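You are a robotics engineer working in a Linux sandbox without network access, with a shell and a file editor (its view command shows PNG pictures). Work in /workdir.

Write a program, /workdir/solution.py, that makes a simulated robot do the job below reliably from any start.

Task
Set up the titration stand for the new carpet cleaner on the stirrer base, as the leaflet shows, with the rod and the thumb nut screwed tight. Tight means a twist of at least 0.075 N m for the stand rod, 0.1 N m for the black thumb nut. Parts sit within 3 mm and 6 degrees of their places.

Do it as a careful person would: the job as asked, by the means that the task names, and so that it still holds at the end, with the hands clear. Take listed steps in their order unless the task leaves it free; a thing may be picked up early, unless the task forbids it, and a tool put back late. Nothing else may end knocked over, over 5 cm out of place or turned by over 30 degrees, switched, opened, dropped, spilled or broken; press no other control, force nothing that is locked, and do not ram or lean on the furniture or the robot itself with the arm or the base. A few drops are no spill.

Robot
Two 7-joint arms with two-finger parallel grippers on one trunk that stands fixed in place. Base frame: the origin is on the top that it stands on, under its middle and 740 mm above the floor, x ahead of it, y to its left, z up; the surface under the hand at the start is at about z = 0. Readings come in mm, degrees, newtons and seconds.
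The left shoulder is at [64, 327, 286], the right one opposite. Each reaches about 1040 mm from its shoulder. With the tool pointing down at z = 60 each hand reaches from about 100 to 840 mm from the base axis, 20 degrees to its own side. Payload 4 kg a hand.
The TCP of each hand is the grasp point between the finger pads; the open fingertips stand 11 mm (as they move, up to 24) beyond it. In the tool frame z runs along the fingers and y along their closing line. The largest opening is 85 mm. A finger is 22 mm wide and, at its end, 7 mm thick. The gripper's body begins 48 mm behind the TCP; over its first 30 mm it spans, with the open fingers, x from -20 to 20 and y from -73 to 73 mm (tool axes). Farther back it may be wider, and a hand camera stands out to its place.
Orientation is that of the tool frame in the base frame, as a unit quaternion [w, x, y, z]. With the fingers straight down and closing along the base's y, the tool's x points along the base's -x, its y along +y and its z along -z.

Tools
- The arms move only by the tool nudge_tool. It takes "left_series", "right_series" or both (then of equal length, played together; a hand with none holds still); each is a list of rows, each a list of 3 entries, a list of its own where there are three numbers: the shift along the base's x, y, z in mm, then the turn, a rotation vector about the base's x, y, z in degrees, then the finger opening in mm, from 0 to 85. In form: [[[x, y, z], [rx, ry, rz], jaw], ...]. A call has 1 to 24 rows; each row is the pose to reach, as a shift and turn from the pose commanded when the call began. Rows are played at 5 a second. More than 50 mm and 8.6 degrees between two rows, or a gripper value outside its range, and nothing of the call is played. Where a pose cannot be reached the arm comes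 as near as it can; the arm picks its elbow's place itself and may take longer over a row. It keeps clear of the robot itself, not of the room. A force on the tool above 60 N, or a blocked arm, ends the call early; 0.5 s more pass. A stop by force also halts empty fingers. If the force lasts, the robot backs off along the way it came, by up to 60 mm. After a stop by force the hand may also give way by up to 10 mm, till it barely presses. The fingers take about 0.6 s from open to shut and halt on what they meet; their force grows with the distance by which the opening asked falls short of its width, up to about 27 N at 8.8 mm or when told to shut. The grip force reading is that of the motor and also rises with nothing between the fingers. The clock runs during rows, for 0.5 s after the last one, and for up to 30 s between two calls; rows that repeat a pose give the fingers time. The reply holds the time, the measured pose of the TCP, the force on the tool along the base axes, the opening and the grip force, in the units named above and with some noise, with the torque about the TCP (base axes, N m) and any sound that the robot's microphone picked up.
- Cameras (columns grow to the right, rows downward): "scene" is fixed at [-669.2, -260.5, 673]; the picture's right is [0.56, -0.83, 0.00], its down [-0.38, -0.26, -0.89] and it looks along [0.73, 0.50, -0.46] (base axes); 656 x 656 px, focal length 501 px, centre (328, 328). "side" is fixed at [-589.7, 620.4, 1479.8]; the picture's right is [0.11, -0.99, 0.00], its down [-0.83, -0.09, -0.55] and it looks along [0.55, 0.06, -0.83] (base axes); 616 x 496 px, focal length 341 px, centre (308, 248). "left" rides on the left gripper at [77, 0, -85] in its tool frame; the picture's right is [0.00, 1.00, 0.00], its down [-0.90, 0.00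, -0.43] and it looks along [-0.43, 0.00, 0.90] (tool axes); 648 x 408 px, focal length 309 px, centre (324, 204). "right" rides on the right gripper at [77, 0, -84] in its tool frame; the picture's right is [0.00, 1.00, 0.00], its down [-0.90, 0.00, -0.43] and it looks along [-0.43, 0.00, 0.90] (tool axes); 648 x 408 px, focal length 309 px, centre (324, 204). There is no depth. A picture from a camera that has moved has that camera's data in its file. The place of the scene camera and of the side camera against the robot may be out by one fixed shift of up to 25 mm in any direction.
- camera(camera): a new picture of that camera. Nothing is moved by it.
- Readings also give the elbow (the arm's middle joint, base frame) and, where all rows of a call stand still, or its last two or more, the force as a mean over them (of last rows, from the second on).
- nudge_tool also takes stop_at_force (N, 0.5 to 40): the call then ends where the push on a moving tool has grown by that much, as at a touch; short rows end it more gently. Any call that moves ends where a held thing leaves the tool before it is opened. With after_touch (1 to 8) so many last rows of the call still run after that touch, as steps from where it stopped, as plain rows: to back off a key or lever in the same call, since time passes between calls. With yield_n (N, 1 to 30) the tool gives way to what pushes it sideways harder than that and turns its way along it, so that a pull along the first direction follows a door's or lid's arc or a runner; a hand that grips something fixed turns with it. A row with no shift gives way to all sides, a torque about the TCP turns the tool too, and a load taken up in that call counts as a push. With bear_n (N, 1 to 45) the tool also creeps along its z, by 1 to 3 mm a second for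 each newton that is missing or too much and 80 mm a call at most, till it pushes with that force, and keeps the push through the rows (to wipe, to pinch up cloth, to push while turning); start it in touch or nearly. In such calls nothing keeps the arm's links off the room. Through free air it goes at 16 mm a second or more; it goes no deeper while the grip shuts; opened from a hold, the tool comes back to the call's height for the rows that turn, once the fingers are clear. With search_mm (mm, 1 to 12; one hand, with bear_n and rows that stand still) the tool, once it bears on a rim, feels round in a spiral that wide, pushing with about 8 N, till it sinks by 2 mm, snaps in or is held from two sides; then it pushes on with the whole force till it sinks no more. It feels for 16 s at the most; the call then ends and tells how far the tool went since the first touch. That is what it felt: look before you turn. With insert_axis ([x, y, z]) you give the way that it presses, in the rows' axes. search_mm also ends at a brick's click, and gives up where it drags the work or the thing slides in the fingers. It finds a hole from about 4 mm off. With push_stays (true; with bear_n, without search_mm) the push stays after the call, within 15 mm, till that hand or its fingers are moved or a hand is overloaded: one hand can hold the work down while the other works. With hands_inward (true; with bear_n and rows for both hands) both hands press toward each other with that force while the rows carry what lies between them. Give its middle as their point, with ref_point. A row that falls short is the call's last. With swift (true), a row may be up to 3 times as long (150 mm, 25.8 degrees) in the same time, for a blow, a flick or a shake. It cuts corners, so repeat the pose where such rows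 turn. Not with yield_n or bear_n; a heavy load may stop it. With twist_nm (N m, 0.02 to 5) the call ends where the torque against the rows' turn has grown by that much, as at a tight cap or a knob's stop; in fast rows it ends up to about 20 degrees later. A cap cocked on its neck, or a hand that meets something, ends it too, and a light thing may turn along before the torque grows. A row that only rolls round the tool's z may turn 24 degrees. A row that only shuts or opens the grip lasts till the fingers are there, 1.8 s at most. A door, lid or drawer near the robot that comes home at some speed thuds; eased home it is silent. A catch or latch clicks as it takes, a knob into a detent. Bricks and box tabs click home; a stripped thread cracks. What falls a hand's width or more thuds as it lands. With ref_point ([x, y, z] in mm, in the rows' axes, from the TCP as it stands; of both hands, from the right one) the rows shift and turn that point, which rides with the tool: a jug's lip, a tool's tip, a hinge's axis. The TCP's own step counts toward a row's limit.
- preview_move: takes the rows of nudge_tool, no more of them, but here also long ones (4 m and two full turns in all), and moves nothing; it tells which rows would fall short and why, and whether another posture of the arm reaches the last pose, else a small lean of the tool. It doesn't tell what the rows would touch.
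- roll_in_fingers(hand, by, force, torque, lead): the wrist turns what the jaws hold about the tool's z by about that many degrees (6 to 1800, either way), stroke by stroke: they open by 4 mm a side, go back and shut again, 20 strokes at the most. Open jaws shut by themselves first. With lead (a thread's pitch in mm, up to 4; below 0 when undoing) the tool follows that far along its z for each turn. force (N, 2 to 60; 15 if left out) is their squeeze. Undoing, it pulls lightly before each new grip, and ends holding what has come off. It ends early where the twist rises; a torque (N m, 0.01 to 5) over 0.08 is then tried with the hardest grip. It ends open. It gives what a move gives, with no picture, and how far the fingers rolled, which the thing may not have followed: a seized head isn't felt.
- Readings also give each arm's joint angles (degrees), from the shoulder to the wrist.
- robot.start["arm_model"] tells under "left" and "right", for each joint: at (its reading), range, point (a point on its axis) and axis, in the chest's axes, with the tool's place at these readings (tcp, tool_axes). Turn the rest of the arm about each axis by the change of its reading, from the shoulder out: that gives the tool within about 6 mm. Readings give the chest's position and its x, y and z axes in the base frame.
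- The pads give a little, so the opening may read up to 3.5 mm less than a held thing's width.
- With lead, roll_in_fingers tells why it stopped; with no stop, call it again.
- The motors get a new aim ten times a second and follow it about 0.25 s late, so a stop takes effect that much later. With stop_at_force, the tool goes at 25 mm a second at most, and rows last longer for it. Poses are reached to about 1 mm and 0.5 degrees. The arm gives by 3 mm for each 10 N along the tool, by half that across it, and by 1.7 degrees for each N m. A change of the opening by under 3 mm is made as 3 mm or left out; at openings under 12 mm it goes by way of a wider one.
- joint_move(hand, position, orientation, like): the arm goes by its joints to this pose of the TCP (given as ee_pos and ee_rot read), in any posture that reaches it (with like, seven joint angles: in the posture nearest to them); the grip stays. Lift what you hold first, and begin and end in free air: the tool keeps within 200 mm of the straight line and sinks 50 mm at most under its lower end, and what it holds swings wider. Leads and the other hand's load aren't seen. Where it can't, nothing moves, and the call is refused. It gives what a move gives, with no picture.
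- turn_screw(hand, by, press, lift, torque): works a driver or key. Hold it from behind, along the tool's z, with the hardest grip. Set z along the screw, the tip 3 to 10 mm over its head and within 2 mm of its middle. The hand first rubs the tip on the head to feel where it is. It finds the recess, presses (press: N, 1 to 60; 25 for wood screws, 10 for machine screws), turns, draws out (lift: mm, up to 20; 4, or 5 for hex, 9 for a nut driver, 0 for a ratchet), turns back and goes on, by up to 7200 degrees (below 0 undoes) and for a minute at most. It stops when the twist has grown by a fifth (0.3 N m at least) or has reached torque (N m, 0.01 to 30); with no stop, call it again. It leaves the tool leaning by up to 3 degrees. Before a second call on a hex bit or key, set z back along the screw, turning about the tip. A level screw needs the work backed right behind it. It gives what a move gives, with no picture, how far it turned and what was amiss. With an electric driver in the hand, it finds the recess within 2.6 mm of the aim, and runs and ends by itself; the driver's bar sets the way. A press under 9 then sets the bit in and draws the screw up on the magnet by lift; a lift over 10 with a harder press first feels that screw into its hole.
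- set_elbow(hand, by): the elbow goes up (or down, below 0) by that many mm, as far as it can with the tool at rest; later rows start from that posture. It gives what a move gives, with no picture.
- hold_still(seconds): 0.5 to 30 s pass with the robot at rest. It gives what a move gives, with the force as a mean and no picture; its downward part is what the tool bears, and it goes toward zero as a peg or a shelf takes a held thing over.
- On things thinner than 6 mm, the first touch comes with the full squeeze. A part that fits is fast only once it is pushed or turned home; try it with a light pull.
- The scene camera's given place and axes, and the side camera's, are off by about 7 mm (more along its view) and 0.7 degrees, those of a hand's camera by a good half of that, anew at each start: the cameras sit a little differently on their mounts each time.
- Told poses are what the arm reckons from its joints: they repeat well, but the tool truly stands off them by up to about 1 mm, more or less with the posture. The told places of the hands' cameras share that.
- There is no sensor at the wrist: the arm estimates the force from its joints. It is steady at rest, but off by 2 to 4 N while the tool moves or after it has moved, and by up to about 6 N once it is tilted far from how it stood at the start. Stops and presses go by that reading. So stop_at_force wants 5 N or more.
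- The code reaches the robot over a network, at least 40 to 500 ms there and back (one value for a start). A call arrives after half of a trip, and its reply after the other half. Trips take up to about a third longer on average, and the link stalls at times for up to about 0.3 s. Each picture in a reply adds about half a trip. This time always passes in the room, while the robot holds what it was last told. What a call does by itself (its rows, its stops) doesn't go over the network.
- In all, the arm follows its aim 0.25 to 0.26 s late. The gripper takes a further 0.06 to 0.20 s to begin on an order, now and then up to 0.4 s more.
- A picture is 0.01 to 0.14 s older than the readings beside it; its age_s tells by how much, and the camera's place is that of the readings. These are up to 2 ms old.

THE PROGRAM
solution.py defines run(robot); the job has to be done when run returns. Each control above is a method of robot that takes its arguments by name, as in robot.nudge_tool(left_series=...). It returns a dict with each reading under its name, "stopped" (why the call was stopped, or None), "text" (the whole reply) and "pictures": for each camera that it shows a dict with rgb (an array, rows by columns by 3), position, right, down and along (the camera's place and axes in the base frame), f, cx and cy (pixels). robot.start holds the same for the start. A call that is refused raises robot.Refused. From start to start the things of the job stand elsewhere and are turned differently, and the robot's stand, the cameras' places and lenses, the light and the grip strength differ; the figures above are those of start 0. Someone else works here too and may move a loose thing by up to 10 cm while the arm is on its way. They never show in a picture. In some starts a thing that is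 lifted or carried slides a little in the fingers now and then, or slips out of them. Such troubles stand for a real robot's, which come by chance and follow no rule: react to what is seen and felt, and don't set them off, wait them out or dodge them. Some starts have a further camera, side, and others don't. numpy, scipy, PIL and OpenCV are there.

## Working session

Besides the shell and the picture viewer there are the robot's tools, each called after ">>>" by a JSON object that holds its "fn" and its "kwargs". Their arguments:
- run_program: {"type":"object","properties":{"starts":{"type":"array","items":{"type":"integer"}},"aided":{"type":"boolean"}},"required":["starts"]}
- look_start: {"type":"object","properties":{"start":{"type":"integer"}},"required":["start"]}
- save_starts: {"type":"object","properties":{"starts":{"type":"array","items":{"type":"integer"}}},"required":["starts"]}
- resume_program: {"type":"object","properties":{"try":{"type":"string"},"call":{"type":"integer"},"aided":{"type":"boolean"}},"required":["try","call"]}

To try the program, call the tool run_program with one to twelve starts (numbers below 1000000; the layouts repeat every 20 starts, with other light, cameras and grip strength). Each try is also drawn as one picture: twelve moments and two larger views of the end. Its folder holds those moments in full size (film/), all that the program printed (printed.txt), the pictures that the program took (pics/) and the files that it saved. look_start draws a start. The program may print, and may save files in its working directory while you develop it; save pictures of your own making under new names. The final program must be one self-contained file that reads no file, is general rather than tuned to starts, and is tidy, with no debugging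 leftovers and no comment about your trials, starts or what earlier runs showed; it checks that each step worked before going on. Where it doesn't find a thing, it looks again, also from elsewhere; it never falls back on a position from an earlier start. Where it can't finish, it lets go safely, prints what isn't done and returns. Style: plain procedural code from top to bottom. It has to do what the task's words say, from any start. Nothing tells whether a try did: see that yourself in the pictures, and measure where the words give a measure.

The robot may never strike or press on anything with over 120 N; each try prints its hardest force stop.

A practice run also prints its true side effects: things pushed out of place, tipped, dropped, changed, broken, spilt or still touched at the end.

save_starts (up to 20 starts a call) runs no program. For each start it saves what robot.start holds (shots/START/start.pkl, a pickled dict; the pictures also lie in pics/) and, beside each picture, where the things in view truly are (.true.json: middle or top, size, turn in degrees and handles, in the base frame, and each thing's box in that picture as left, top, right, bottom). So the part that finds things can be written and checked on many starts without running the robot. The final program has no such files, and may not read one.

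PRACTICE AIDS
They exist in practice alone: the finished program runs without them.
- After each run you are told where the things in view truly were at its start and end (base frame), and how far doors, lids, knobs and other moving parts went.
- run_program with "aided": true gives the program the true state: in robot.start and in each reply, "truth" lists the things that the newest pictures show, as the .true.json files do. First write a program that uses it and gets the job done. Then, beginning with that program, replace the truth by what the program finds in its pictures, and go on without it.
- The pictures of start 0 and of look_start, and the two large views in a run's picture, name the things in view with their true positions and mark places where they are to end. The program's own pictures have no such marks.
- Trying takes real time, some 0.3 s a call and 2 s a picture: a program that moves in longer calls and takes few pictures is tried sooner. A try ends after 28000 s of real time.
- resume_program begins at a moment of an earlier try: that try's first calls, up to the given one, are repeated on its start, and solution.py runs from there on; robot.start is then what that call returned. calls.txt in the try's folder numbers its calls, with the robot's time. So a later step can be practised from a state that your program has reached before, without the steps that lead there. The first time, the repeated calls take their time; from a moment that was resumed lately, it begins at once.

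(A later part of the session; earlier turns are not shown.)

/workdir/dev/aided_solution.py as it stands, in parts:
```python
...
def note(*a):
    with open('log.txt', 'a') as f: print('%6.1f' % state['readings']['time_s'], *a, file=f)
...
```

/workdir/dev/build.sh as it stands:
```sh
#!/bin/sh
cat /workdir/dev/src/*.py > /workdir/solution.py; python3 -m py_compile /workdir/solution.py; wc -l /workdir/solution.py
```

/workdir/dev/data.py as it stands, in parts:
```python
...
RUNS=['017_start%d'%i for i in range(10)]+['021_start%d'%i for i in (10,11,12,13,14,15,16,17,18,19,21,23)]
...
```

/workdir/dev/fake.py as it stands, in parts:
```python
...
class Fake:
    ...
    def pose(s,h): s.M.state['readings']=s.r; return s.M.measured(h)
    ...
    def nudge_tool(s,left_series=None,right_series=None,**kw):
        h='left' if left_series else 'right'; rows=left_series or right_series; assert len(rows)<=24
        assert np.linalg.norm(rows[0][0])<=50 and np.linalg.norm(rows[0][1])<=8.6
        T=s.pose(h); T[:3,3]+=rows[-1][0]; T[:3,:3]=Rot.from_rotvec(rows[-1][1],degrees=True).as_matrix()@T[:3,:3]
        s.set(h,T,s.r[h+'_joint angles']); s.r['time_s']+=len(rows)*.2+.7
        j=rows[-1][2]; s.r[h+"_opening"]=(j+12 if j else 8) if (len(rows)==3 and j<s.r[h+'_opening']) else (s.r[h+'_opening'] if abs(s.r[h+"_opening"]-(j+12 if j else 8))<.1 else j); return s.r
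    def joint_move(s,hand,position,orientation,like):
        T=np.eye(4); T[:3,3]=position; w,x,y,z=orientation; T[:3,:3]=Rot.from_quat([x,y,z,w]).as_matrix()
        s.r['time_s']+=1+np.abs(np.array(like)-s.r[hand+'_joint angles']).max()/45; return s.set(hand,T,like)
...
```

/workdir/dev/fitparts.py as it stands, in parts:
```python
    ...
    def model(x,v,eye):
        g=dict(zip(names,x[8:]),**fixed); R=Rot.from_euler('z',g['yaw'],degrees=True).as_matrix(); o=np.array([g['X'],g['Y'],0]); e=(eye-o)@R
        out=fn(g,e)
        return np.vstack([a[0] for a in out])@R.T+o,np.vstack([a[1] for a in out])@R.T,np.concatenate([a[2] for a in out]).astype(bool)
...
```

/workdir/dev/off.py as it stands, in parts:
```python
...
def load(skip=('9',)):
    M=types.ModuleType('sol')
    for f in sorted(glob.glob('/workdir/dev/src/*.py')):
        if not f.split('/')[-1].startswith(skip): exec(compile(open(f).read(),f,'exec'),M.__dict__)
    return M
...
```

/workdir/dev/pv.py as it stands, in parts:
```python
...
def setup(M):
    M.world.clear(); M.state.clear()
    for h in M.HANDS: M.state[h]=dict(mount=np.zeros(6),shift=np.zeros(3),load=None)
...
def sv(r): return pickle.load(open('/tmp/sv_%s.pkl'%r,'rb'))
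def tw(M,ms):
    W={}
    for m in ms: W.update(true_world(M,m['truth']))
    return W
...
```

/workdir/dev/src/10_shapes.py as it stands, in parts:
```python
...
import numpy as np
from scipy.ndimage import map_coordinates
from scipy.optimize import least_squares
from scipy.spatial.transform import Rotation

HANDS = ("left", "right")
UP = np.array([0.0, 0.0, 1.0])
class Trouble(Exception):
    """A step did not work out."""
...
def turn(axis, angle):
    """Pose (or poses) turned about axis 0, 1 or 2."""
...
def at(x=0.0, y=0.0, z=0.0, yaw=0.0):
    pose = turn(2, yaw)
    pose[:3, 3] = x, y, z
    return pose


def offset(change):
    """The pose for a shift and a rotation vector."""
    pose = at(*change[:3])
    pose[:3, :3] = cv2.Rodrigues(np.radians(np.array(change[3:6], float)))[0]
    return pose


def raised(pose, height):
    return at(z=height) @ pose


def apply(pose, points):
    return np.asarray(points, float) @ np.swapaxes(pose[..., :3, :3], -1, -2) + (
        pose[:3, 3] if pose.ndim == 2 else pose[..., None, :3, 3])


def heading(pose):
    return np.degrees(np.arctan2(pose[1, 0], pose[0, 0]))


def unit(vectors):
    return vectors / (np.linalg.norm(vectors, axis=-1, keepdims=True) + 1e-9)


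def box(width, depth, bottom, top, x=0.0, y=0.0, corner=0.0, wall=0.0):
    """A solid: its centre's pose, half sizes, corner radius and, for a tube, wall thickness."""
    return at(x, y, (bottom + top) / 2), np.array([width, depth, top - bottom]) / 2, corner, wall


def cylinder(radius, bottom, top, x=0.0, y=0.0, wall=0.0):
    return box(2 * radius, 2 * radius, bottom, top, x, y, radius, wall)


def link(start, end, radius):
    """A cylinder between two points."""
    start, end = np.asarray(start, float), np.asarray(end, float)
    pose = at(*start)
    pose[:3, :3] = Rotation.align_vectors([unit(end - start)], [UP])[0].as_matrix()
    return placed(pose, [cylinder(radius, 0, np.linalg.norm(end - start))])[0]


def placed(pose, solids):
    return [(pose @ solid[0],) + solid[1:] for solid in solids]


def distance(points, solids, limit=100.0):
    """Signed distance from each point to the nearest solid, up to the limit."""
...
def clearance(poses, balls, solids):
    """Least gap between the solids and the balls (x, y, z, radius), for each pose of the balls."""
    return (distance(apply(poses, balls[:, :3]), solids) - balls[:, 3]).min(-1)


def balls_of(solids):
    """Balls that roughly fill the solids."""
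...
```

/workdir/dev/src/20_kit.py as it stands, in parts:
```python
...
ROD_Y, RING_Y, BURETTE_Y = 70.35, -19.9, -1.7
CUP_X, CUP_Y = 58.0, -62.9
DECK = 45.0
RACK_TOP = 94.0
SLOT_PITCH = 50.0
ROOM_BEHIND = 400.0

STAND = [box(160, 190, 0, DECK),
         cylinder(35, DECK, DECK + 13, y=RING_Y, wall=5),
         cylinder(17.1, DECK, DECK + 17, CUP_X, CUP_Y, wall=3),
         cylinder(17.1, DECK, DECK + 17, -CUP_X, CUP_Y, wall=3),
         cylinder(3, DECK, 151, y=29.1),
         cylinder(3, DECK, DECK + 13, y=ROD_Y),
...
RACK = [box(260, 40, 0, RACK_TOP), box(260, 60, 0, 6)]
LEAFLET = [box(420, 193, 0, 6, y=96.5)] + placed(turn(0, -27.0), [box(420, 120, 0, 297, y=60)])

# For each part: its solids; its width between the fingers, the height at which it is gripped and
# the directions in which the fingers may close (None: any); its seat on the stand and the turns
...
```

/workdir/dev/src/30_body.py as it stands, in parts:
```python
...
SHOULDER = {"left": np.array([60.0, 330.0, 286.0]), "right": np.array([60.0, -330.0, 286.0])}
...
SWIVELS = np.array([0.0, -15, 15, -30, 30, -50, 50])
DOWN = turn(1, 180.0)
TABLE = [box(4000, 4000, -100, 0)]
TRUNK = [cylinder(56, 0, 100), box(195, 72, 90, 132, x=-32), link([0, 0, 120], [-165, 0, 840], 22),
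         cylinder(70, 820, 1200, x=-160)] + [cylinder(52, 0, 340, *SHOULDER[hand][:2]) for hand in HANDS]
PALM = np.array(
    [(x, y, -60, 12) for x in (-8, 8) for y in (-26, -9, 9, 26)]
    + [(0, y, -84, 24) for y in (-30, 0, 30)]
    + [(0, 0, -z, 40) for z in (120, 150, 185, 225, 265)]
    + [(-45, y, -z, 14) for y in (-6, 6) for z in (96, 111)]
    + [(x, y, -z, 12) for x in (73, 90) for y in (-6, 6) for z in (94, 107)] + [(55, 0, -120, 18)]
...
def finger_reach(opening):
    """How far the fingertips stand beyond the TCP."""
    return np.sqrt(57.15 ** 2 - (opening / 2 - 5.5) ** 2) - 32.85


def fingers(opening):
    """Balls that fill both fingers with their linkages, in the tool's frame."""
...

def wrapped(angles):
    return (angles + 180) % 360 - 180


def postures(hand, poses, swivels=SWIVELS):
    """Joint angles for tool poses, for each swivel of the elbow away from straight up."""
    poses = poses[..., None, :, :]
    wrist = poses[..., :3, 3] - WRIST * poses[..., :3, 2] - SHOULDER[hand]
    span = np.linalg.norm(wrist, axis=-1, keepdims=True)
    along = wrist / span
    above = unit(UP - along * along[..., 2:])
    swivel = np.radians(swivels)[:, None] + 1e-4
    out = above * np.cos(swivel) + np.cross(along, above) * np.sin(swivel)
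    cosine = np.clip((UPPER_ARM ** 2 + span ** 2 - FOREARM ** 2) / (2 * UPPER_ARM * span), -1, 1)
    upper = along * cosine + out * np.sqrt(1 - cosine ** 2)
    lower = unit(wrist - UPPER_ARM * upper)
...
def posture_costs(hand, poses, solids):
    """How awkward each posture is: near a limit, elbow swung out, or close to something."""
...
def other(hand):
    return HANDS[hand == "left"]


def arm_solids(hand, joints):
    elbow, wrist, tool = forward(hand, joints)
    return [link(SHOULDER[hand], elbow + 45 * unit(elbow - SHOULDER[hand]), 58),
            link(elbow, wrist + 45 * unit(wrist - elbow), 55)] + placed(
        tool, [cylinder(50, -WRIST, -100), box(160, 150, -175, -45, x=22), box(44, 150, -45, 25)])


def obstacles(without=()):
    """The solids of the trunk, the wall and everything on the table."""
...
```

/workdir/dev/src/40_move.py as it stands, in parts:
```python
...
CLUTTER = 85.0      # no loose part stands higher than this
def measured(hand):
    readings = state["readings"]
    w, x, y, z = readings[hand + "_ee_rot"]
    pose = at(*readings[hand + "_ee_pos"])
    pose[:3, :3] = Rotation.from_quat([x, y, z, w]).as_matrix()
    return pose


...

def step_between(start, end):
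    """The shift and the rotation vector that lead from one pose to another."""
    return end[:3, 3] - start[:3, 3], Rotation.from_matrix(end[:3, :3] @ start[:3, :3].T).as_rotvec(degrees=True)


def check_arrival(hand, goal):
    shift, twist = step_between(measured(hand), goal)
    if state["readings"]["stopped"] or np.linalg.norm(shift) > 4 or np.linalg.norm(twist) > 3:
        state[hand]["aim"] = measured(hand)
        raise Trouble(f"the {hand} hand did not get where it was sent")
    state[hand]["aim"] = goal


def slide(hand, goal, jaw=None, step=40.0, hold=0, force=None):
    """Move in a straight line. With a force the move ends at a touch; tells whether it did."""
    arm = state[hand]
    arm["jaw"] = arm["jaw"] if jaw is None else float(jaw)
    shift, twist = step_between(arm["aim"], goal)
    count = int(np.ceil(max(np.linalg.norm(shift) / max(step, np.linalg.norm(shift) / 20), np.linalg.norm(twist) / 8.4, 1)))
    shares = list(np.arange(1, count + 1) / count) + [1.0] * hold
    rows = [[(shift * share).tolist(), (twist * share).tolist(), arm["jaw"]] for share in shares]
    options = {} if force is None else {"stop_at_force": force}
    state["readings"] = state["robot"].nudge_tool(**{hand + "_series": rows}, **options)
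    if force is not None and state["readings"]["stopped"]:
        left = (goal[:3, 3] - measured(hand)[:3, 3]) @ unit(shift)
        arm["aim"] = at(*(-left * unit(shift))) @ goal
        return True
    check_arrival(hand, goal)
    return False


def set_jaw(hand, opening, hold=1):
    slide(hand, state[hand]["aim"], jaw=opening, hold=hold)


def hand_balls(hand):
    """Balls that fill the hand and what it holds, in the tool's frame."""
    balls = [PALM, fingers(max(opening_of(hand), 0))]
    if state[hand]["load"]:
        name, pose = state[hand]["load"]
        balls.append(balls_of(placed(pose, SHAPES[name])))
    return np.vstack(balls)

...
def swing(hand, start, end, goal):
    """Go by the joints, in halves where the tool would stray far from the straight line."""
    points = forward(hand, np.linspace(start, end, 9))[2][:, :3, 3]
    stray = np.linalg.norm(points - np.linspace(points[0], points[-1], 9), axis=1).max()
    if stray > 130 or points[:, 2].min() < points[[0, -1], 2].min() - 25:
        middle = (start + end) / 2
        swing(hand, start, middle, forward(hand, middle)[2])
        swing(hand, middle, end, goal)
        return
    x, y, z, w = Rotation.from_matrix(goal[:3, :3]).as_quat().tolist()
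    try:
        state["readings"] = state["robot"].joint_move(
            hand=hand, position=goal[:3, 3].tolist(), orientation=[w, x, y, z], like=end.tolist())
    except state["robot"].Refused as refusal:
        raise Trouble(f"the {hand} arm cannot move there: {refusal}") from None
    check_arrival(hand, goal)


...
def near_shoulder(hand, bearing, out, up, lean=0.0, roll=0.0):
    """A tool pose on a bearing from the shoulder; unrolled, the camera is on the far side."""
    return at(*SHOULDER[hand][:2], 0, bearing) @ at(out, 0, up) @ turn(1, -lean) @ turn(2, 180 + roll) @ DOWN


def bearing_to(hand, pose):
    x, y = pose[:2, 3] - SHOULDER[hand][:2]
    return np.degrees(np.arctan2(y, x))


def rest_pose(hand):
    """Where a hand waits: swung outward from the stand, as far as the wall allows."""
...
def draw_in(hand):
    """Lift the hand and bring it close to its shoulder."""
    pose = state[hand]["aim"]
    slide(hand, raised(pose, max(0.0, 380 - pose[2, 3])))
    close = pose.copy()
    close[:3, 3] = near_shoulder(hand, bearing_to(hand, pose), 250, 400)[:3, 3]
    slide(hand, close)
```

View /workdir/dev/m.png

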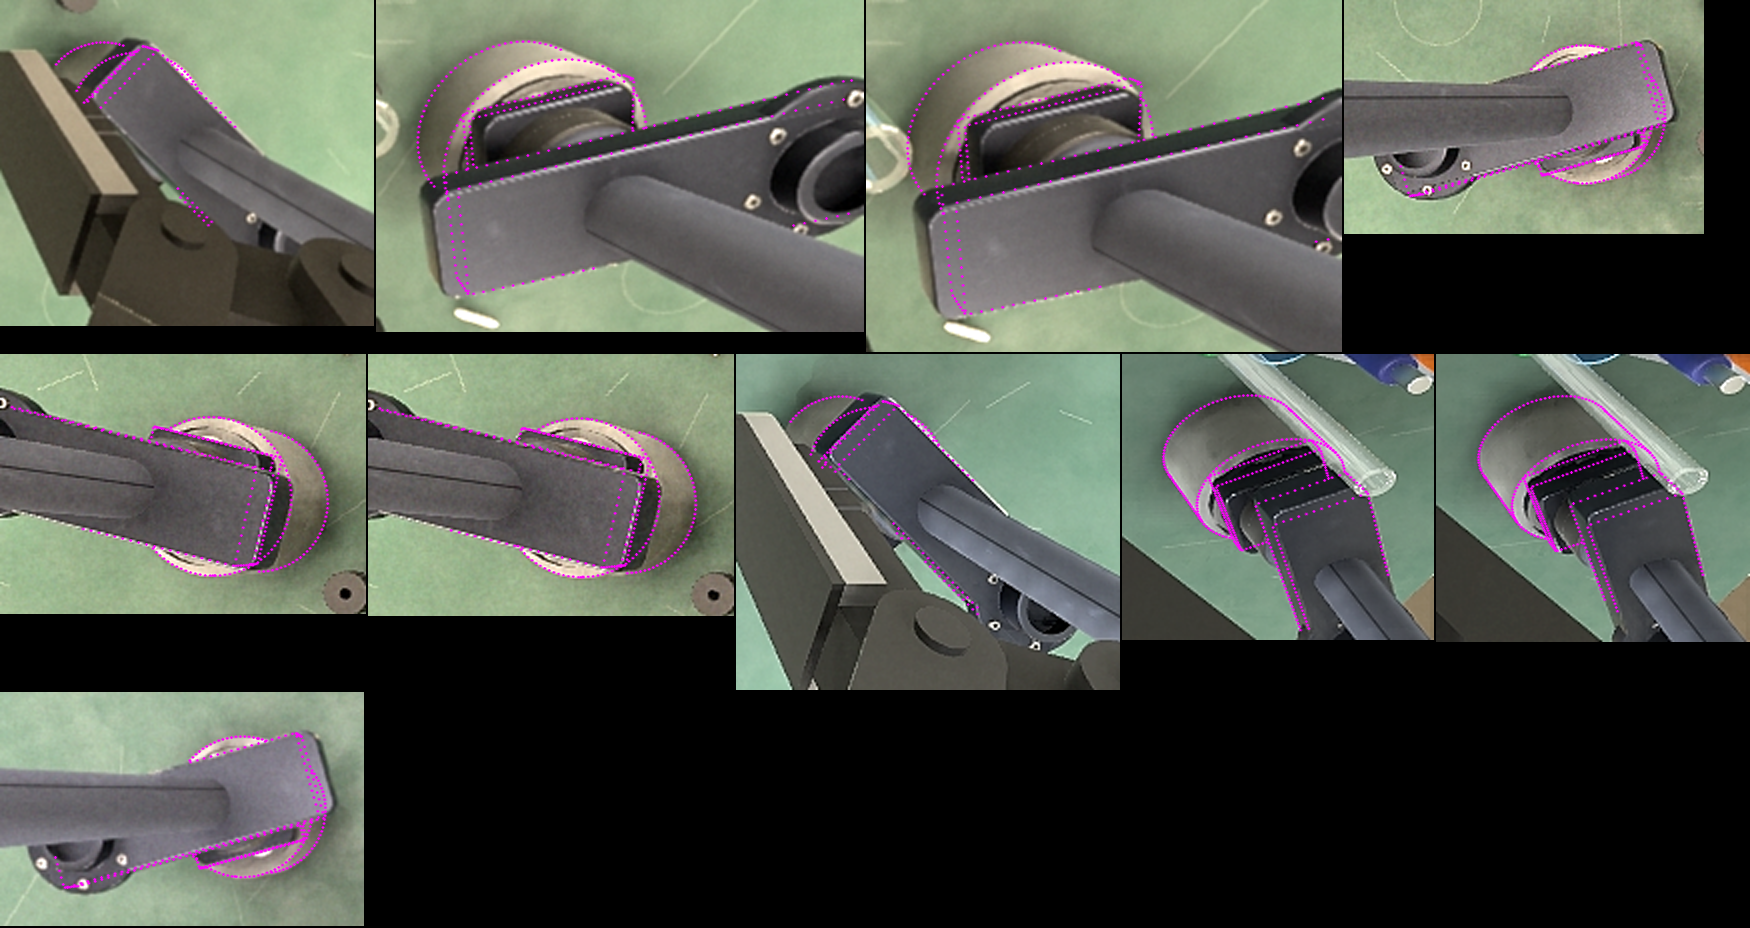

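```bash
cd /workdir && grep -hE " (err|down|SEARCH)" runs/021_start19/log.txt runs/021_start17/log.txt | cut -c1-110 | head -70; sed -n 95,112p runs/021_start19/calls.txt | cut -c1-260
```

```text
 159.2 err [ 0.12 -0.22 -0.3   0.11 -0.03  0.2 ]
 164.2 down stand rod short 6.1 [2.2, -0.4, -0.1] [-0.5  0.3]
 401.1 err [-0.55  0.07  0.3  -0.01  0.04  0.15]
 410.6 down long red spacer short 0.1 [1.1, -1.6, 0.1] [-0.1 -0.2]
 438.7 err [-0.25 -0.15  0.22  0.   -0.    0.23]
 442.4 down beaker short 0.0 [0.8, -0.4, 1.1] [0.6 0.1]
 466.4 err [-0.15 -0.05 -0.18  0.19 -0.17 -0.23]
 493.7 err [ 0.41 -0.11 -0.34 -0.04 -0.11  0.33]
 497.1 down electrode head short 75.5 [1.4, -1.6, -2.0] [ 0.4 -0. ]
 501.1 down electrode head short 1.4 [0.5, -1.5, -1.5] [-0.3 -0.1]
 525.8 err [ 0.    0.12  0.22 -0.08  0.14 -0.13]
 531.3 down temperature probe short 0.3 [1.1, -1.1, 0.9] [0.2 0. ]
 560.6 err [-0.17 -0.06 -0.1   0.06  0.15 -0.18]
 566.2 down pH electrode short -0.0 [1.4, -0.9, 0.6] [0.  0.1]
 586.5 err [-0.18  0.38  0.17 -0.22  0.06  0.2 ]
 592.0 down short black spacer short -0.1 [0.8, 0.0, 0.3] [0.  0.1]
 611.6 err [-0.19  0.09  0.    0.04  0.11 -0.03]
 615.8 down burette short 0.4 [1.0, -2.1, 0.8] [ 0.4 -0. ]
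 639.8 err [-0.15 -0.35 -0.4   0.04  0.11 -0.18]
 645.1 down burette arm short 1.0 [0.7, -1.1, 1.2] [0.2 0.1]
 667.2 err [-0.48 -0.22 -0.1   0.06 -0.15  0.08]
 670.5 down thumb nut short 6.5 [1.2, -1.5, 1.3] [ 0.2 -0.2]
 904.8 err [ 0.51 -0.41  0.48  0.24  0.08 -0.06]
 908.3 down funnel short 0.2 [1.0, -1.0, 0.9] [ 0.2 -0. ]
 934.9 err [ 0.63  0.06 -0.57 -0.26  0.02  0.18]
 939.0 down yellow vial short 0.0 [1.6, -0.4, 1.5] [0.2 0.2]
 975.3 err [-0.27  0.09 -0.24 -0.17  0.   -0.14]
 979.5 down green vial short -0.3 [2.0, 0.0, 2.5] [ 0.3 -0.3]
 144.2 err [ 0.12 -0.02  0.2   0.26 -0.02 -0.1 ]
 148.7 down stand rod short 5.7 [-2.2, -1.6, -1.3] [-1.1 -0.1]
 393.2 err [-0.03 -0.04  0.    0.03  0.02 -0.21]
 402.4 down long red spacer short -0.4 [1.8, 0.2, 2.1] [-0.1  0.2]
 428.0 err [-0.05 -0.35 -0.78 -0.11 -0.11  0.34]
 431.3 down beaker short 0.5 [-1.9, -0.6, 0.2] [-0.2 -0. ]
 458.0 err [-0.06 -0.15 -0.14  0.17 -0.13 -0.07]
 493.9 err [-0.29 -0.21 -0.24 -0.06  0.15 -0.28]
 499.9 down electrode head short -0.0 [-2.0, -1.6, 0.9] [-0.3  0.1]
 521.1 err [ 0.13 -0.1   0.59 -0.02 -0.32  0.28]
 526.2 down temperature probe short 0.2 [-2.7, -0.2, 1.6] [-0.2 -0.3]
 547.9 err [-0.17  0.04 -0.   -0.    0.    0.03]
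 553.0 down pH electrode short 0.4 [-1.1, -1.0, 0.0] [ 0.1 -0.5]
 573.1 err [ 0.02  0.18  0.27 -0.3   0.17 -0.1 ]
 575.9 down short black spacer short 55.7 [-2.0, -2.0, -0.5] [0.  0.1]
 579.1 down short black spacer short 0.2 [-3.0, -0.4, 1.3] [-0.8  0.1]
 596.2 err [ 0.11  0.39  0.3   0.09 -0.07  0.11]
 600.0 down burette short 0.1 [-3.0, -1.0, 1.5] [0.5 0.1]
 622.5 err [-0.25  0.05 -0.3  -0.21  0.09  0.08]
 627.5 down burette arm short 0.3 [-1.0, -1.3, 0.4] [ 0.3 -0.1]
 655.7 err [ 0.02  0.38 -0.   -0.06  0.15 -0.03]
 658.5 down thumb nut short 6.0 [3.2, -1.7, 2.3] [ 0.5 -0. ]
 893.6 err [-0.09 -0.11 -0.32 -0.26  0.02 -0.16]
 896.8 down funnel short 0.1 [-2.4, -2.2, -0.5] [-0.2 -0. ]
 926.0 err [ 0.5   0.06 -0.51 -0.01  0.07  0.11]
 929.9 down yellow vial short 0.2 [1.4, 1.2, 2.5] [0.5 0.1]
 957.0 err [-0.71  0.23  0.09 -0.06  0.16  0.07]
 960.7 down green vial short 0.3 [-3.5, -0.7, 0.4] [-0.  -0.4]
95 296.1 s nudge_tool
96 305.0 s roll_in_fingers
97 309.3 s nudge_tool
98 318.2 s roll_in_fingers
99 322.5 s nudge_tool
100 331.1 s roll_in_fingers
101 335.4 s nudge_tool
102 344.0 s roll_in_fingers
103 348.3 s nudge_tool
104 357.2 s roll_in_fingers
105 361.5 s nudge_tool
106 375.4 s roll_in_fingers
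107 376.8 s nudge_tool
108 377.1 s camera
109 378.7 s nudge_tool
110 385.9 s joint_move
111 387.9 s joint_move
112 388.1 s camera
```

```bash
cd /workdir && python3 - <<'E'
import re
def sub(p,a,b):
    s=open(p).read(); assert a in s,(p,a); open(p,'w').write(s.replace(a,b))
B='/workdir/dev/src/'
sub(B+'10_shapes.py','from scipy.ndimage import map_coordinates\nfrom scipy.optimize import least_squares\n','')
sub(B+'10_shapes.py','''def unit(vectors):''','''def wrapped(angles):
    return (angles + 180) % 360 - 180


def step_between(start, end):
    """The shift and the rotation vector that lead from one pose to another."""
    return end[:3, 3] - start[:3, 3], Rotation.from_matrix(end[:3, :3] @ start[:3, :3].T).as_rotvec(degrees=True)


def apart(one, another):
    """The distance and the angle between two poses."""
    return np.linalg.norm(step_between(one, another), axis=1)


def unit(vectors):''')
sub(B+'30_body.py','''def wrapped(angles):
    return (angles + 180) % 360 - 180


''','')
sub(B+'30_body.py','''TRUNK = [cylinder(56, 0, 100), box(195, 72, 90, 132, x=-32), link([0, 0, 120], [-165, 0, 840], 22),
         cylinder(70, 820, 1200, x=-160)] + [cylinder(52, 0, 340, *SHOULDER[hand][:2]) for hand in HANDS]''','''TRUNK = [cylinder(51, 0, 56), cylinder(34, 56, 88), box(204, 58, 88, 108, x=-28), link([0, 0, 110], [-165, 0, 840], 20),
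         cylinder(70, 820, 1200, x=-160)] + [cylinder(52, 0, 340, *SHOULDER[hand][:2]) for hand in HANDS]''')
s=open(B+'40_move.py').read()
a=s.index('def step_between'); b=s.index('def set_jaw')
s=s[:a]+'''def check_arrival(hand, goal):
    off, askew = apart(measured(hand), goal)
    if state["readings"]["stopped"] or off > 4 or askew > 3:
        state[hand]["aim"] = measured(hand)
        note("  arrival", hand, off, askew, state["readings"]["stopped"], state["readings"]["text"][:400])  # dev
        raise Trouble(f"the {hand} hand did not get where it was sent")
    state[hand]["aim"] = goal


def slide(hand, goal, jaw=None, step=40.0, hold=0, force=None):
    """Move in a straight line. With a force the move ends at a touch; tells whether it did."""
    arm = state[hand]
    arm["jaw"] = arm["jaw"] if jaw is None else float(jaw)
    shift, twist = step_between(arm["aim"], goal)
    count = int(np.ceil(max(np.linalg.norm(shift) / step, np.linalg.norm(twist) / 8.4, 1)))
    if count + hold > 24:
        part_way = arm["aim"] @ offset(np.r_[shift @ arm["aim"][:3, :3], twist @ arm["aim"][:3, :3]] * 20 / count)
        return slide(hand, part_way, step=step * 1.001, force=force) or slide(hand, goal, None, step, hold, force)
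    shares = list(np.arange(1, count + 1) / count) + [1.0] * hold
    rows = [[(shift * share).tolist(), (twist * share).tolist(), arm["jaw"]] for share in shares]
    options = {} if force is None else {"stop_at_force": force}
    state["readings"] = state["robot"].nudge_tool(**{hand + "_series": rows}, **options)
    left = (goal[:3, 3] - measured(hand)[:3, 3]) @ unit(shift)
    if force is not None and (state["readings"]["stopped"] or left > 3):
        arm["aim"] = at(*(-left * unit(shift))) @ goal if state["readings"]["stopped"] else goal
        if apart(arm["aim"], measured(hand))[0] > 1.2 and state["readings"]["stopped"]:
            arm["aim"] = measured(hand)
        return True
    check_arrival(hand, goal)
    return False


def rise(hand, height, step=25.0):
    slide(hand, raised(state[hand]["aim"], height), step=step)


'''+s[b:]
s=s.replace('''    pose = at(*readings[hand + "_ee_pos"])''','''    pose = at(*(readings[hand + "_ee_pos"] + state[hand]["shift"]))''')
s=s.replace('''        state["readings"] = state["robot"].joint_move(
            hand=hand, position=goal[:3, 3].tolist(), orientation=[w, x, y, z], like=end.tolist())''','''        state["readings"] = state["robot"].joint_move(
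            hand=hand, position=(goal[:3, 3] - state[hand]["shift"]).tolist(), orientation=[w, x, y, z], like=end.tolist())''')
s=s.replace('''    pose = state[hand]["aim"]
    slide(hand, raised(pose, max(0.0, 380 - pose[2, 3])))
    close = pose.copy()
    close[:3, 3] = near_shoulder(hand, bearing_to(hand, pose), 250, 400)[:3, 3]''','''    rise(hand, max(0.0, 380 - state[hand]["aim"][2, 3]))
    close = state[hand]["aim"].copy()
    close[:3, 3] = near_shoulder(hand, bearing_to(hand, close), 250, 400)[:3, 3]''')
open(B+'40_move.py','w').write(s)
s=open(B+'20_kit.py').read()
a=s.index('# For each part')
s=s[:a]+'''# For each part, in the leaflet's order:
#   solids; width between the fingers; grips, as (y, z) in the part, the best first;
#   closing: the directions in which the fingers may close, if not any;
#   seat: its place on the stand; on: the part that carries it, if not the stand itself;
#   same: the turns about its z that leave it looking the same, if not any;
#   slot: its place in the rack; screw: the torque, and how far over its seat the thread may take.
PARTS = {
    "stand rod": dict(
        solids=[cylinder(6, 0, 157), cylinder(3, 157, 182)], width=12, grips=[(0, 137)],
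        seat=at(0, ROD_Y, DECK), slot=at(-100, 0, 6), screw=(0.11, 8.5)),
    "long red spacer": dict(
        solids=[cylinder(11.9, 0, 81.3)], width=23.5, grips=[(0, 68)], seat=at(0, ROD_Y, DECK)),
    "beaker": dict(
        solids=[cylinder(30, 0, 81, wall=2)], width=60, grips=[(0, 70)],
        closing=(0, 15, 30, 45, 135, 150, 165, 180, 195, 210, 225, 315, 330, 345), seat=at(0, RING_Y, DECK), same=(0,)),
    "stir bar": dict(
        solids=[box(29, 8, 0, 8, corner=4)], width=8, grips=[(0, 4)],
        closing=(0, 180), seat=at(0, RING_Y, DECK + 4), same=(0, 180)),
    "electrode head": dict(
        solids=[box(58.2, 135.3, 0, 20.3)], width=58, grips=[(26, 10), (12, 10), (0, 10), (-15, 10)],
        closing=(90, 270), seat=at(0, 18.75, 126), same=(0,)),
    "temperature probe": dict(
        solids=[cylinder(2, 0, 82), cylinder(6.7, 82, 120.5), cylinder(3.6, 120.5, 128.7)], width=14, grips=[(0, 108)],
        seat=at(15.6, -28.8, 66), on="electrode head", slot=at(100, 0, 14)),
    "pH electrode": dict(
        solids=[cylinder(6, 0, 85), cylinder(8.6, 85, 123), cylinder(4.8, 123, 134)], width=17.6, grips=[(0, 112)],
        seat=at(-14.3, -28.3, 62), on="electrode head", slot=at(50, 0, 10)),
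    "short black spacer": dict(
        solids=[cylinder(11.9, 0, 49)], width=23.5, grips=[(0, 36)], seat=at(0, ROD_Y, 146)),
    "burette": dict(
        solids=[cylinder(3, 0, 37), cylinder(7.4, 37, 55), cylinder(10.1, 77.7, 84.6), box(3.9, 12, 40, 49, y=12.3),
                cylinder(5.9, 55, 164)], width=12, grips=[(0, 146)],
        seat=at(0, BURETTE_Y, 110), on="electrode head", same=(0,), slot=at(-50, 0, 58)),
    "burette arm": dict(
        solids=[box(30, 102, 0, 12)], width=30, grips=[(0, 6), (14, 6), (-14, 6), (28, 6), (-28, 6)],
        closing=(90, 270), seat=at(0, 34.35, 195), same=(0, 180)),
    "thumb nut": dict(
        solids=[cylinder(14.9, 0, 20.2)], width=29.5, grips=[(0, 18)], seat=at(0, ROD_Y, 207), screw=(0.14, 13)),
    "funnel": dict(
        solids=[cylinder(3, 0, 20), cylinder(11, 20, 39), cylinder(18.2, 38.6, 48.1)], width=36, grips=[(0, 44)],
        seat=at(0, BURETTE_Y, 254), on="electrode head", slot=at(0, 0, 74)),
    "yellow vial": dict(
        solids=[cylinder(12.5, 1, 46.7), cylinder(11.5, 52.7, 66)], width=25, grips=[(0, 48)],
        seat=at(CUP_X, CUP_Y, DECK)),
    "green vial": dict(
        solids=[cylinder(12.5, 1, 46.7), cylinder(11.5, 52.7, 66)], width=25, grips=[(0, 48)],
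        seat=at(-CUP_X, CUP_Y, DECK)),
}
SHAPES = {"stand": STAND, "rack": RACK, "leaflet": LEAFLET, **{name: part["solids"] for name, part in PARTS.items()}}

# What the program knows at the moment.
world = {}      # name -> pose of each thing that has been found and is not in a hand
seated = []     # the parts that are on the stand
state = {}      # the robot, its last readings, and for each hand its aim, jaw, load and calibration


def height_of(name):
    return max(pose[2, 3] + half[2] for pose, half, _, _ in SHAPES[name])


def seat_of(name):
    carrier = PARTS[name].get("on")
    if carrier:
        return world[carrier] @ np.linalg.inv(PARTS[carrier]["seat"]) @ PARTS[name]["seat"]
    return world["stand"] @ PARTS[name]["seat"]


def turned_like(name, pose, model):
    """Of the poses in which a part looks the same, the one that is turned most like the model."""
    yaw = heading(np.linalg.inv(pose) @ model)
    return pose @ turn(2, min(PARTS[name].get("same", [yaw]), key=lambda same: abs(wrapped(same - yaw))))
'''
s=s.replace('SLOT_PITCH = 50.0\n','')
open(B+'20_kit.py','w').write(s)
E
cat > dev/src/50_plan.py <<'E'


# ---------------------------------------------------------------- choosing grips

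TILTS = np.array([0.0, 12, -12, 24, -24, 36, -36, 48, -48, 60, -60])
YAWS = np.arange(0.0, 360, 15)
BAR_DROP = 40.0     # the fingers reach no deeper into the beaker


def grip_on(name, point, yaw, tilt, pose=np.eye(4)):
    """The tool's pose in a part's frame, drawn back far enough for the fingertips to clear the table."""
    tip = finger_reach(PARTS[name]["width"])
    grip = at(0, *point, yaw) @ turn(1, -tilt) @ DOWN @ at(z=12 - tip)
    lowest = apply(pose @ grip, [[-11, 0, tip], [11, 0, tip]])[:, 2].min()
    return np.linalg.inv(pose) @ raised(pose @ grip, max(0.0, 1.8 - lowest))


def free_height(name, pose, solids):
    """How far a part must be over this pose to be clear of everything on its way up."""
    heights = np.arange(20.0, 320, 5)
    gaps = clearance(np.array([raised(pose, h) for h in heights]), balls_of(SHAPES[name]), solids)
    tight = np.nonzero(gaps < 6)[0]
    return max(40.0, heights[tight[-1]] + 16) if len(tight) else 40.0


def stroke_costs(name, poses, opening, height, solids, own):
    """For each hand, the cost of each tool pose with the straight way up from it, and the best swivel."""
    jaws = np.vstack([fingers(PARTS[name]["width"]), fingers(opening)])
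    gap = np.minimum(clearance(poses, PALM, solids + TABLE + own), clearance(poses, jaws, solids))
    for level in np.arange(12, height + 12, 12):
        free = gap > 1.5
        if free.any():
            gap[free] = np.minimum(gap[free], clearance(raised(poses[free], level), np.vstack([PALM, jaws]), solids))
    free = gap > 1.5
    costs, swivels = {}, {}
    for hand in HANDS:
        costs[hand], swivels[hand] = np.full(gap.shape, np.inf), np.zeros(gap.shape)
        if free.any():
            around = solids + arm_solids(other(hand), postures(other(hand), rest_pose(other(hand)))[0])
            low_joints, low = posture_costs(hand, poses[free], around)
            high_joints, high = posture_costs(hand, raised(poses[free], height), around)
            cost = np.where(np.abs(high_joints - low_joints)[..., 4:].max(-1) < 60, (low + high) / 2, np.inf)
            costs[hand][free] = cost.min(-1) + 10 * np.exp(-gap[free] / 4) + np.exp(-gap[free] / 15)
            swivels[hand][free] = SWIVELS[cost.argmin(-1)]
    return costs, swivels


def plan_move(name, goal, same, without=None):
    """Choose the hand and the grip with which a part goes from where it is to the goal, or give None."""
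    part, start = PARTS[name], world[name]
    solids = obstacles(without=[name, without])
    yaws = np.array(part.get("closing", YAWS), float)
    turned = (yaws[None, :] - yaws[:, None]) % 360
    allowed = np.where(np.isin(turned, same), 0, np.inf) if same else 0
    top = apply(start, balls_of(part["solids"])[:, :3])[:, 2].max() + 12
    over_top = height_of(name) - part["grips"][0][1]
    grip_level = apply(start, [0, *part["grips"][0]])[2]
    above = max(top + 45, CLUTTER + 30) - grip_level
    lift = max(free_height(name, start, solids), above, CLUTTER + 15 - start[2, 3])
    hover = max(free_height(name, goal, solids), over_top + 45, CLUTTER + 15 - goal[2, 3])
    leaning = (TILTS / (10 if name == "stir bar" else 24)) ** 2 + (TILTS != 0) * 0.5
    best = dict(cost=np.inf)
    for rank, point in enumerate(part["grips"]):
        grips = np.array([[grip_on(name, point, yaw, tilt, start) for yaw in yaws] for tilt in TILTS])
        puts = stroke_costs(name, goal @ grips, part["width"] + 8, hover, solids, placed(goal, part["solids"]))
        for spare, penalty in ((18, 1.5 * rank), (8, 1.5 * rank + 2)):
            if best["cost"] < penalty + 3:
                continue
            picks = stroke_costs(name, start @ grips, part["width"] + spare, lift, solids, placed(start, part["solids"]))
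            for hand in HANDS:
                total = picks[0][hand][:, :, None] + puts[0][hand][:, None, :] + allowed + leaning[:, None, None] + penalty
                t, i, j = np.unravel_index(total.argmin(), total.shape)
                if total[t, i, j] < best["cost"]:
                    best = dict(cost=total[t, i, j], hand=hand, point=point, grip=grips[t, i], turn=turned[i, j],
                                opening=part["width"] + spare, low=top + 15 - grip_level, above=above, lift=lift,
                                hover=hover, swivels=(picks[1][hand][t, i], puts[1][hand][t, j]))
                    best["tilt"] = TILTS[t]  # dev
    return best if np.isfinite(best["cost"]) else None


def plan_to_seat(name, without=None):
    goal = raised(seat_of(name), BAR_DROP if name == "stir bar" else 0)
    return plan_move(name, goal, PARTS[name].get("same"), without)


def free_places(name):
    """Places on the table beside the stand with room all round, the roomiest first."""
    places = np.array([world["stand"] @ at(x, y) for x in range(-400, 251, 50) for y in range(-200, 151, 50)])
    room = np.minimum(distance(places[:, :3, 3] + 30 * UP, obstacles(without=[name]), 130.0),
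                      distance(places[:, :3, 3] + 150 * UP, obstacles(without=[name]), 130.0))
    far = np.linalg.norm(places[:, :2, 3] - world["stand"][:2, 3], axis=1)
    return places[np.argsort(far / 12 - room)[:6]]


def plan_making_way(name):
    """With no grip that leads to the seat: a move of the part itself, or of a neighbour, to a free place."""
    loose = [thing for thing in PARTS if thing in world and thing not in seated and "slot" not in PARTS[thing]]
    for mover in sorted(loose, key=lambda thing: apart(world[thing], world[name])[0])[:4]:
        if mover == name or plan_to_seat(name, without=mover):
            for place in free_places(mover):
                plan = plan_move(mover, place, None)
                if plan:
                    return mover, plan, place
    raise Trouble(f"no grip on the {name} was found")
E
cat > /tmp/t9.py <<'E'
import sys; sys.path.insert(0,'/workdir/dev')
from pv import *
M=load(); M.note=print
for r in RUNS[:20][int(sys.argv[1])::2]:
    setup(M); M.seated.clear(); M.world.update(tw(M,sv(r))); o=[]; t=time.time()
    for n in M.PARTS:
        p=M.plan_to_seat(n)
        if p is None:
            try:
                mv,q,place=M.plan_making_way(n); M.world[mv]=place@M.turn(2,q['turn']); o.append('[WAY %s %.0f]'%(mv,q['cost'])); p=M.plan_to_seat(n)
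            except M.Trouble: pass
        o.append('%s:%s'%(n.split()[-1][:4],'%s%.0f/%d%s%s'%(p['hand'][0],p['cost'],p['tilt'],'y%d'%p['point'][0] if p['point'][0] else '','n' if p['opening']<M.PARTS[n]['width']+10 else '') if p else 'NONE'))
        M.world[n]=M.seat_of(n); M.seated.append(n)
    print(r[9:],*o,'%.0fs'%(time.time()-t),flush=True)
E
export OMP_NUM_THREADS=1 OPENBLAS_NUM_THREADS=1; python3 /tmp/t9.py 0 > /tmp/o1 2>&1 & python3 /tmp/t9.py 1 >/tmp/o2 2>&1; wait; cat /tmp/o1 /tmp/o2
```

```text
0 rod:l2/0 spac:l6/-24 beak:l3/12 bar:r7/0 head:l3/-12y26 prob:l3/-12 elec:l3/0 spac:r4/0 bure:l1/0 arm:l2/0 nut:NONE funn:l2/0 vial:l3/12 vial:l3/12 5s
2 rod:r2/0 spac:r7/36 beak:l2/0 bar:r7/0 head:r3/-12y26 prob:r2/0 elec:r2/0 spac:l5/0 bure:r1/0 arm:r2/0 nut:l4/0 funn:r2/0 vial:l2/12 vial:r3/12 3s
4 rod:l2/0 spac:r6/-24 beak:l2/0 bar:r9/0 head:l3/-12y26 prob:l3/-12 elec:l3/0 spac:l4/0 bure:l1/0 arm:r2/-12 nut:l5/0 funn:l2/0 vial:r3/12 vial:l3/12 3s
6 rod:l2/0 spac:l6/-24 beak:l2/0 bar:l7/0 head:l3/-12y26 prob:l2/0 elec:l2/0 spac:l4/0 bure:l1/0 arm:l4/12 nut:l5/0 funn:l2/0 vial:l3/0 vial:l3/12 4s
8 rod:l2/0 spac:r6/-24 beak:r2/0 bar:NONE head:l3/-12y26 prob:l3/-12 elec:l3/0 spac:r4/0 bure:l1/0 arm:l2/0 nut:l4/0 funn:l2/0 vial:l3/12 vial:l3/12 4s
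10 rod:r2/0 spac:r6/-24 beak:l2/0 bar:r10/12 head:l3/-12y26 prob:r2/0 elec:r2/0 spac:r5/12 bure:r1/0 arm:r2/0 nut:r4/0 funn:r2/0 vial:l4/24 vial:r2/12 3s
12 rod:l2/0 spac:r6/-24 beak:l2/0 bar:r11/0n head:l3/-12y26 prob:l2/0 elec:l2/0 spac:l4/0 bure:l1/0 arm:l3/0 nut:r4/0 funn:l2/0 vial:l4/12 vial:l3/12 3s
14 rod:l2/0 spac:r6/-24 beak:l3/-12 bar:l7/0 head:l2/-12y26 prob:l2/0 elec:l2/0 spac:l4/0 bure:l1/0 arm:l2/0 nut:r7/24 funn:l2/0 vial:l3/0 vial:l2/12 3s
16 rod:l2/0 spac:r6/-24 beak:l2/0 bar:l8/0 head:l3/-12y26 prob:l3/-12 elec:l3/0 spac:l4/0 bure:l1/0 arm:l2/0 nut:r4/0 funn:l2/0 vial:l3/12 vial:r3/12 3s
18 rod:l2/0 spac:r6/-24 beak:l2/0 bar:r7/0 head:r3/-12y26 prob:l3/-12 elec:l3/0 spac:r4/0 bure:l1/0 arm:r2/0 nut:l9/-12 funn:l2/0 vial:l3/12 vial:r3/12 4s
1 rod:r2/0 spac:r6/-24 beak:l2/0 bar:l8/0 head:r3/-12y26 prob:r2/0 elec:r2/0 spac:r6/12 bure:r1/0 arm:r4/0 nut:r5/12 funn:r2/0 vial:l2/12 vial:l3/12 3s
3 rod:r2/0 spac:l6/-24 beak:r3/0 bar:r7/0 head:r3/-12y26 prob:r2/0 elec:r2/0 spac:r4/0 bure:r1/0 arm:r2/0 nut:l8/-12 funn:r2/0 vial:l2/12 vial:l3/12 3s
5 rod:l2/0 spac:r6/-24 beak:l2/0 bar:l8/0 head:l3/-12y26 prob:l2/0 elec:l2/0 spac:l4/0 bure:l1/0 arm:l2/0 nut:r5/0 funn:l2/0 vial:l3/0 vial:l3/12 4s
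7 rod:l2/0 spac:r6/-24 beak:l3/-12 bar:r7/0 head:l3/-12y26 prob:l2/0 elec:l2/0 spac:l4/0 bure:l1/0 arm:l2/0 nut:l4/0 funn:l2/0 vial:l3/12 vial:l2/12 4s
9 rod:l2/0 spac:l6/-24 beak:l2/0 bar:r8/0 head:l4/-12y26 prob:l2/0 elec:l2/0 spac:l4/0 bure:l1/0 arm:l3/12 nut:r4/0 funn:l2/0 vial:l3/0 vial:l2/12 4s
11 rod:l2/0 spac:l6/-24 beak:l2/0 bar:r8/0 head:l3/-12y26 prob:l2/0 elec:l2/0 spac:l4/0 bure:l1/0 arm:l2/0 nut:r4/0 funn:l2/0 vial:l3/0 vial:l2/12 4s
13 rod:r2/0 spac:l6/-24 beak:l3/0 bar:l8/0 head:l3/24y26 prob:r2/0 elec:r2/0 spac:r4/0 bure:r1/0 arm:r8/-24y14 nut:l7/12 funn:r2/0 vial:l2/12 vial:r2/12 3s
15 rod:l2/0 spac:r6/-24 beak:l2/0 bar:r12/12 head:l3/-12y26 prob:l3/-12 elec:l3/0 spac:l4/0 bure:l1/0 arm:r2/0 nut:l5/0 funn:l2/0 vial:r3/12 vial:l3/12 3s
17 rod:l2/0 spac:r6/-24 beak:l2/0 bar:r11/12 head:l3/-12y26 prob:l3/-12 elec:l3/0 spac:l4/0 bure:l1/0 arm:l2/0 nut:r4/0 funn:l2/0 vial:r3/12 vial:l3/12 3s
19 rod:l2/0 spac:l6/-24 beak:l2/0 bar:l8/0 head:l3/-12y26 prob:l2/0 elec:l2/0 spac:l4/0 bure:l1/0 arm:l2/0 nut:l4/0 funn:l2/0 vial:l3/0 vial:l4/24 3s
```

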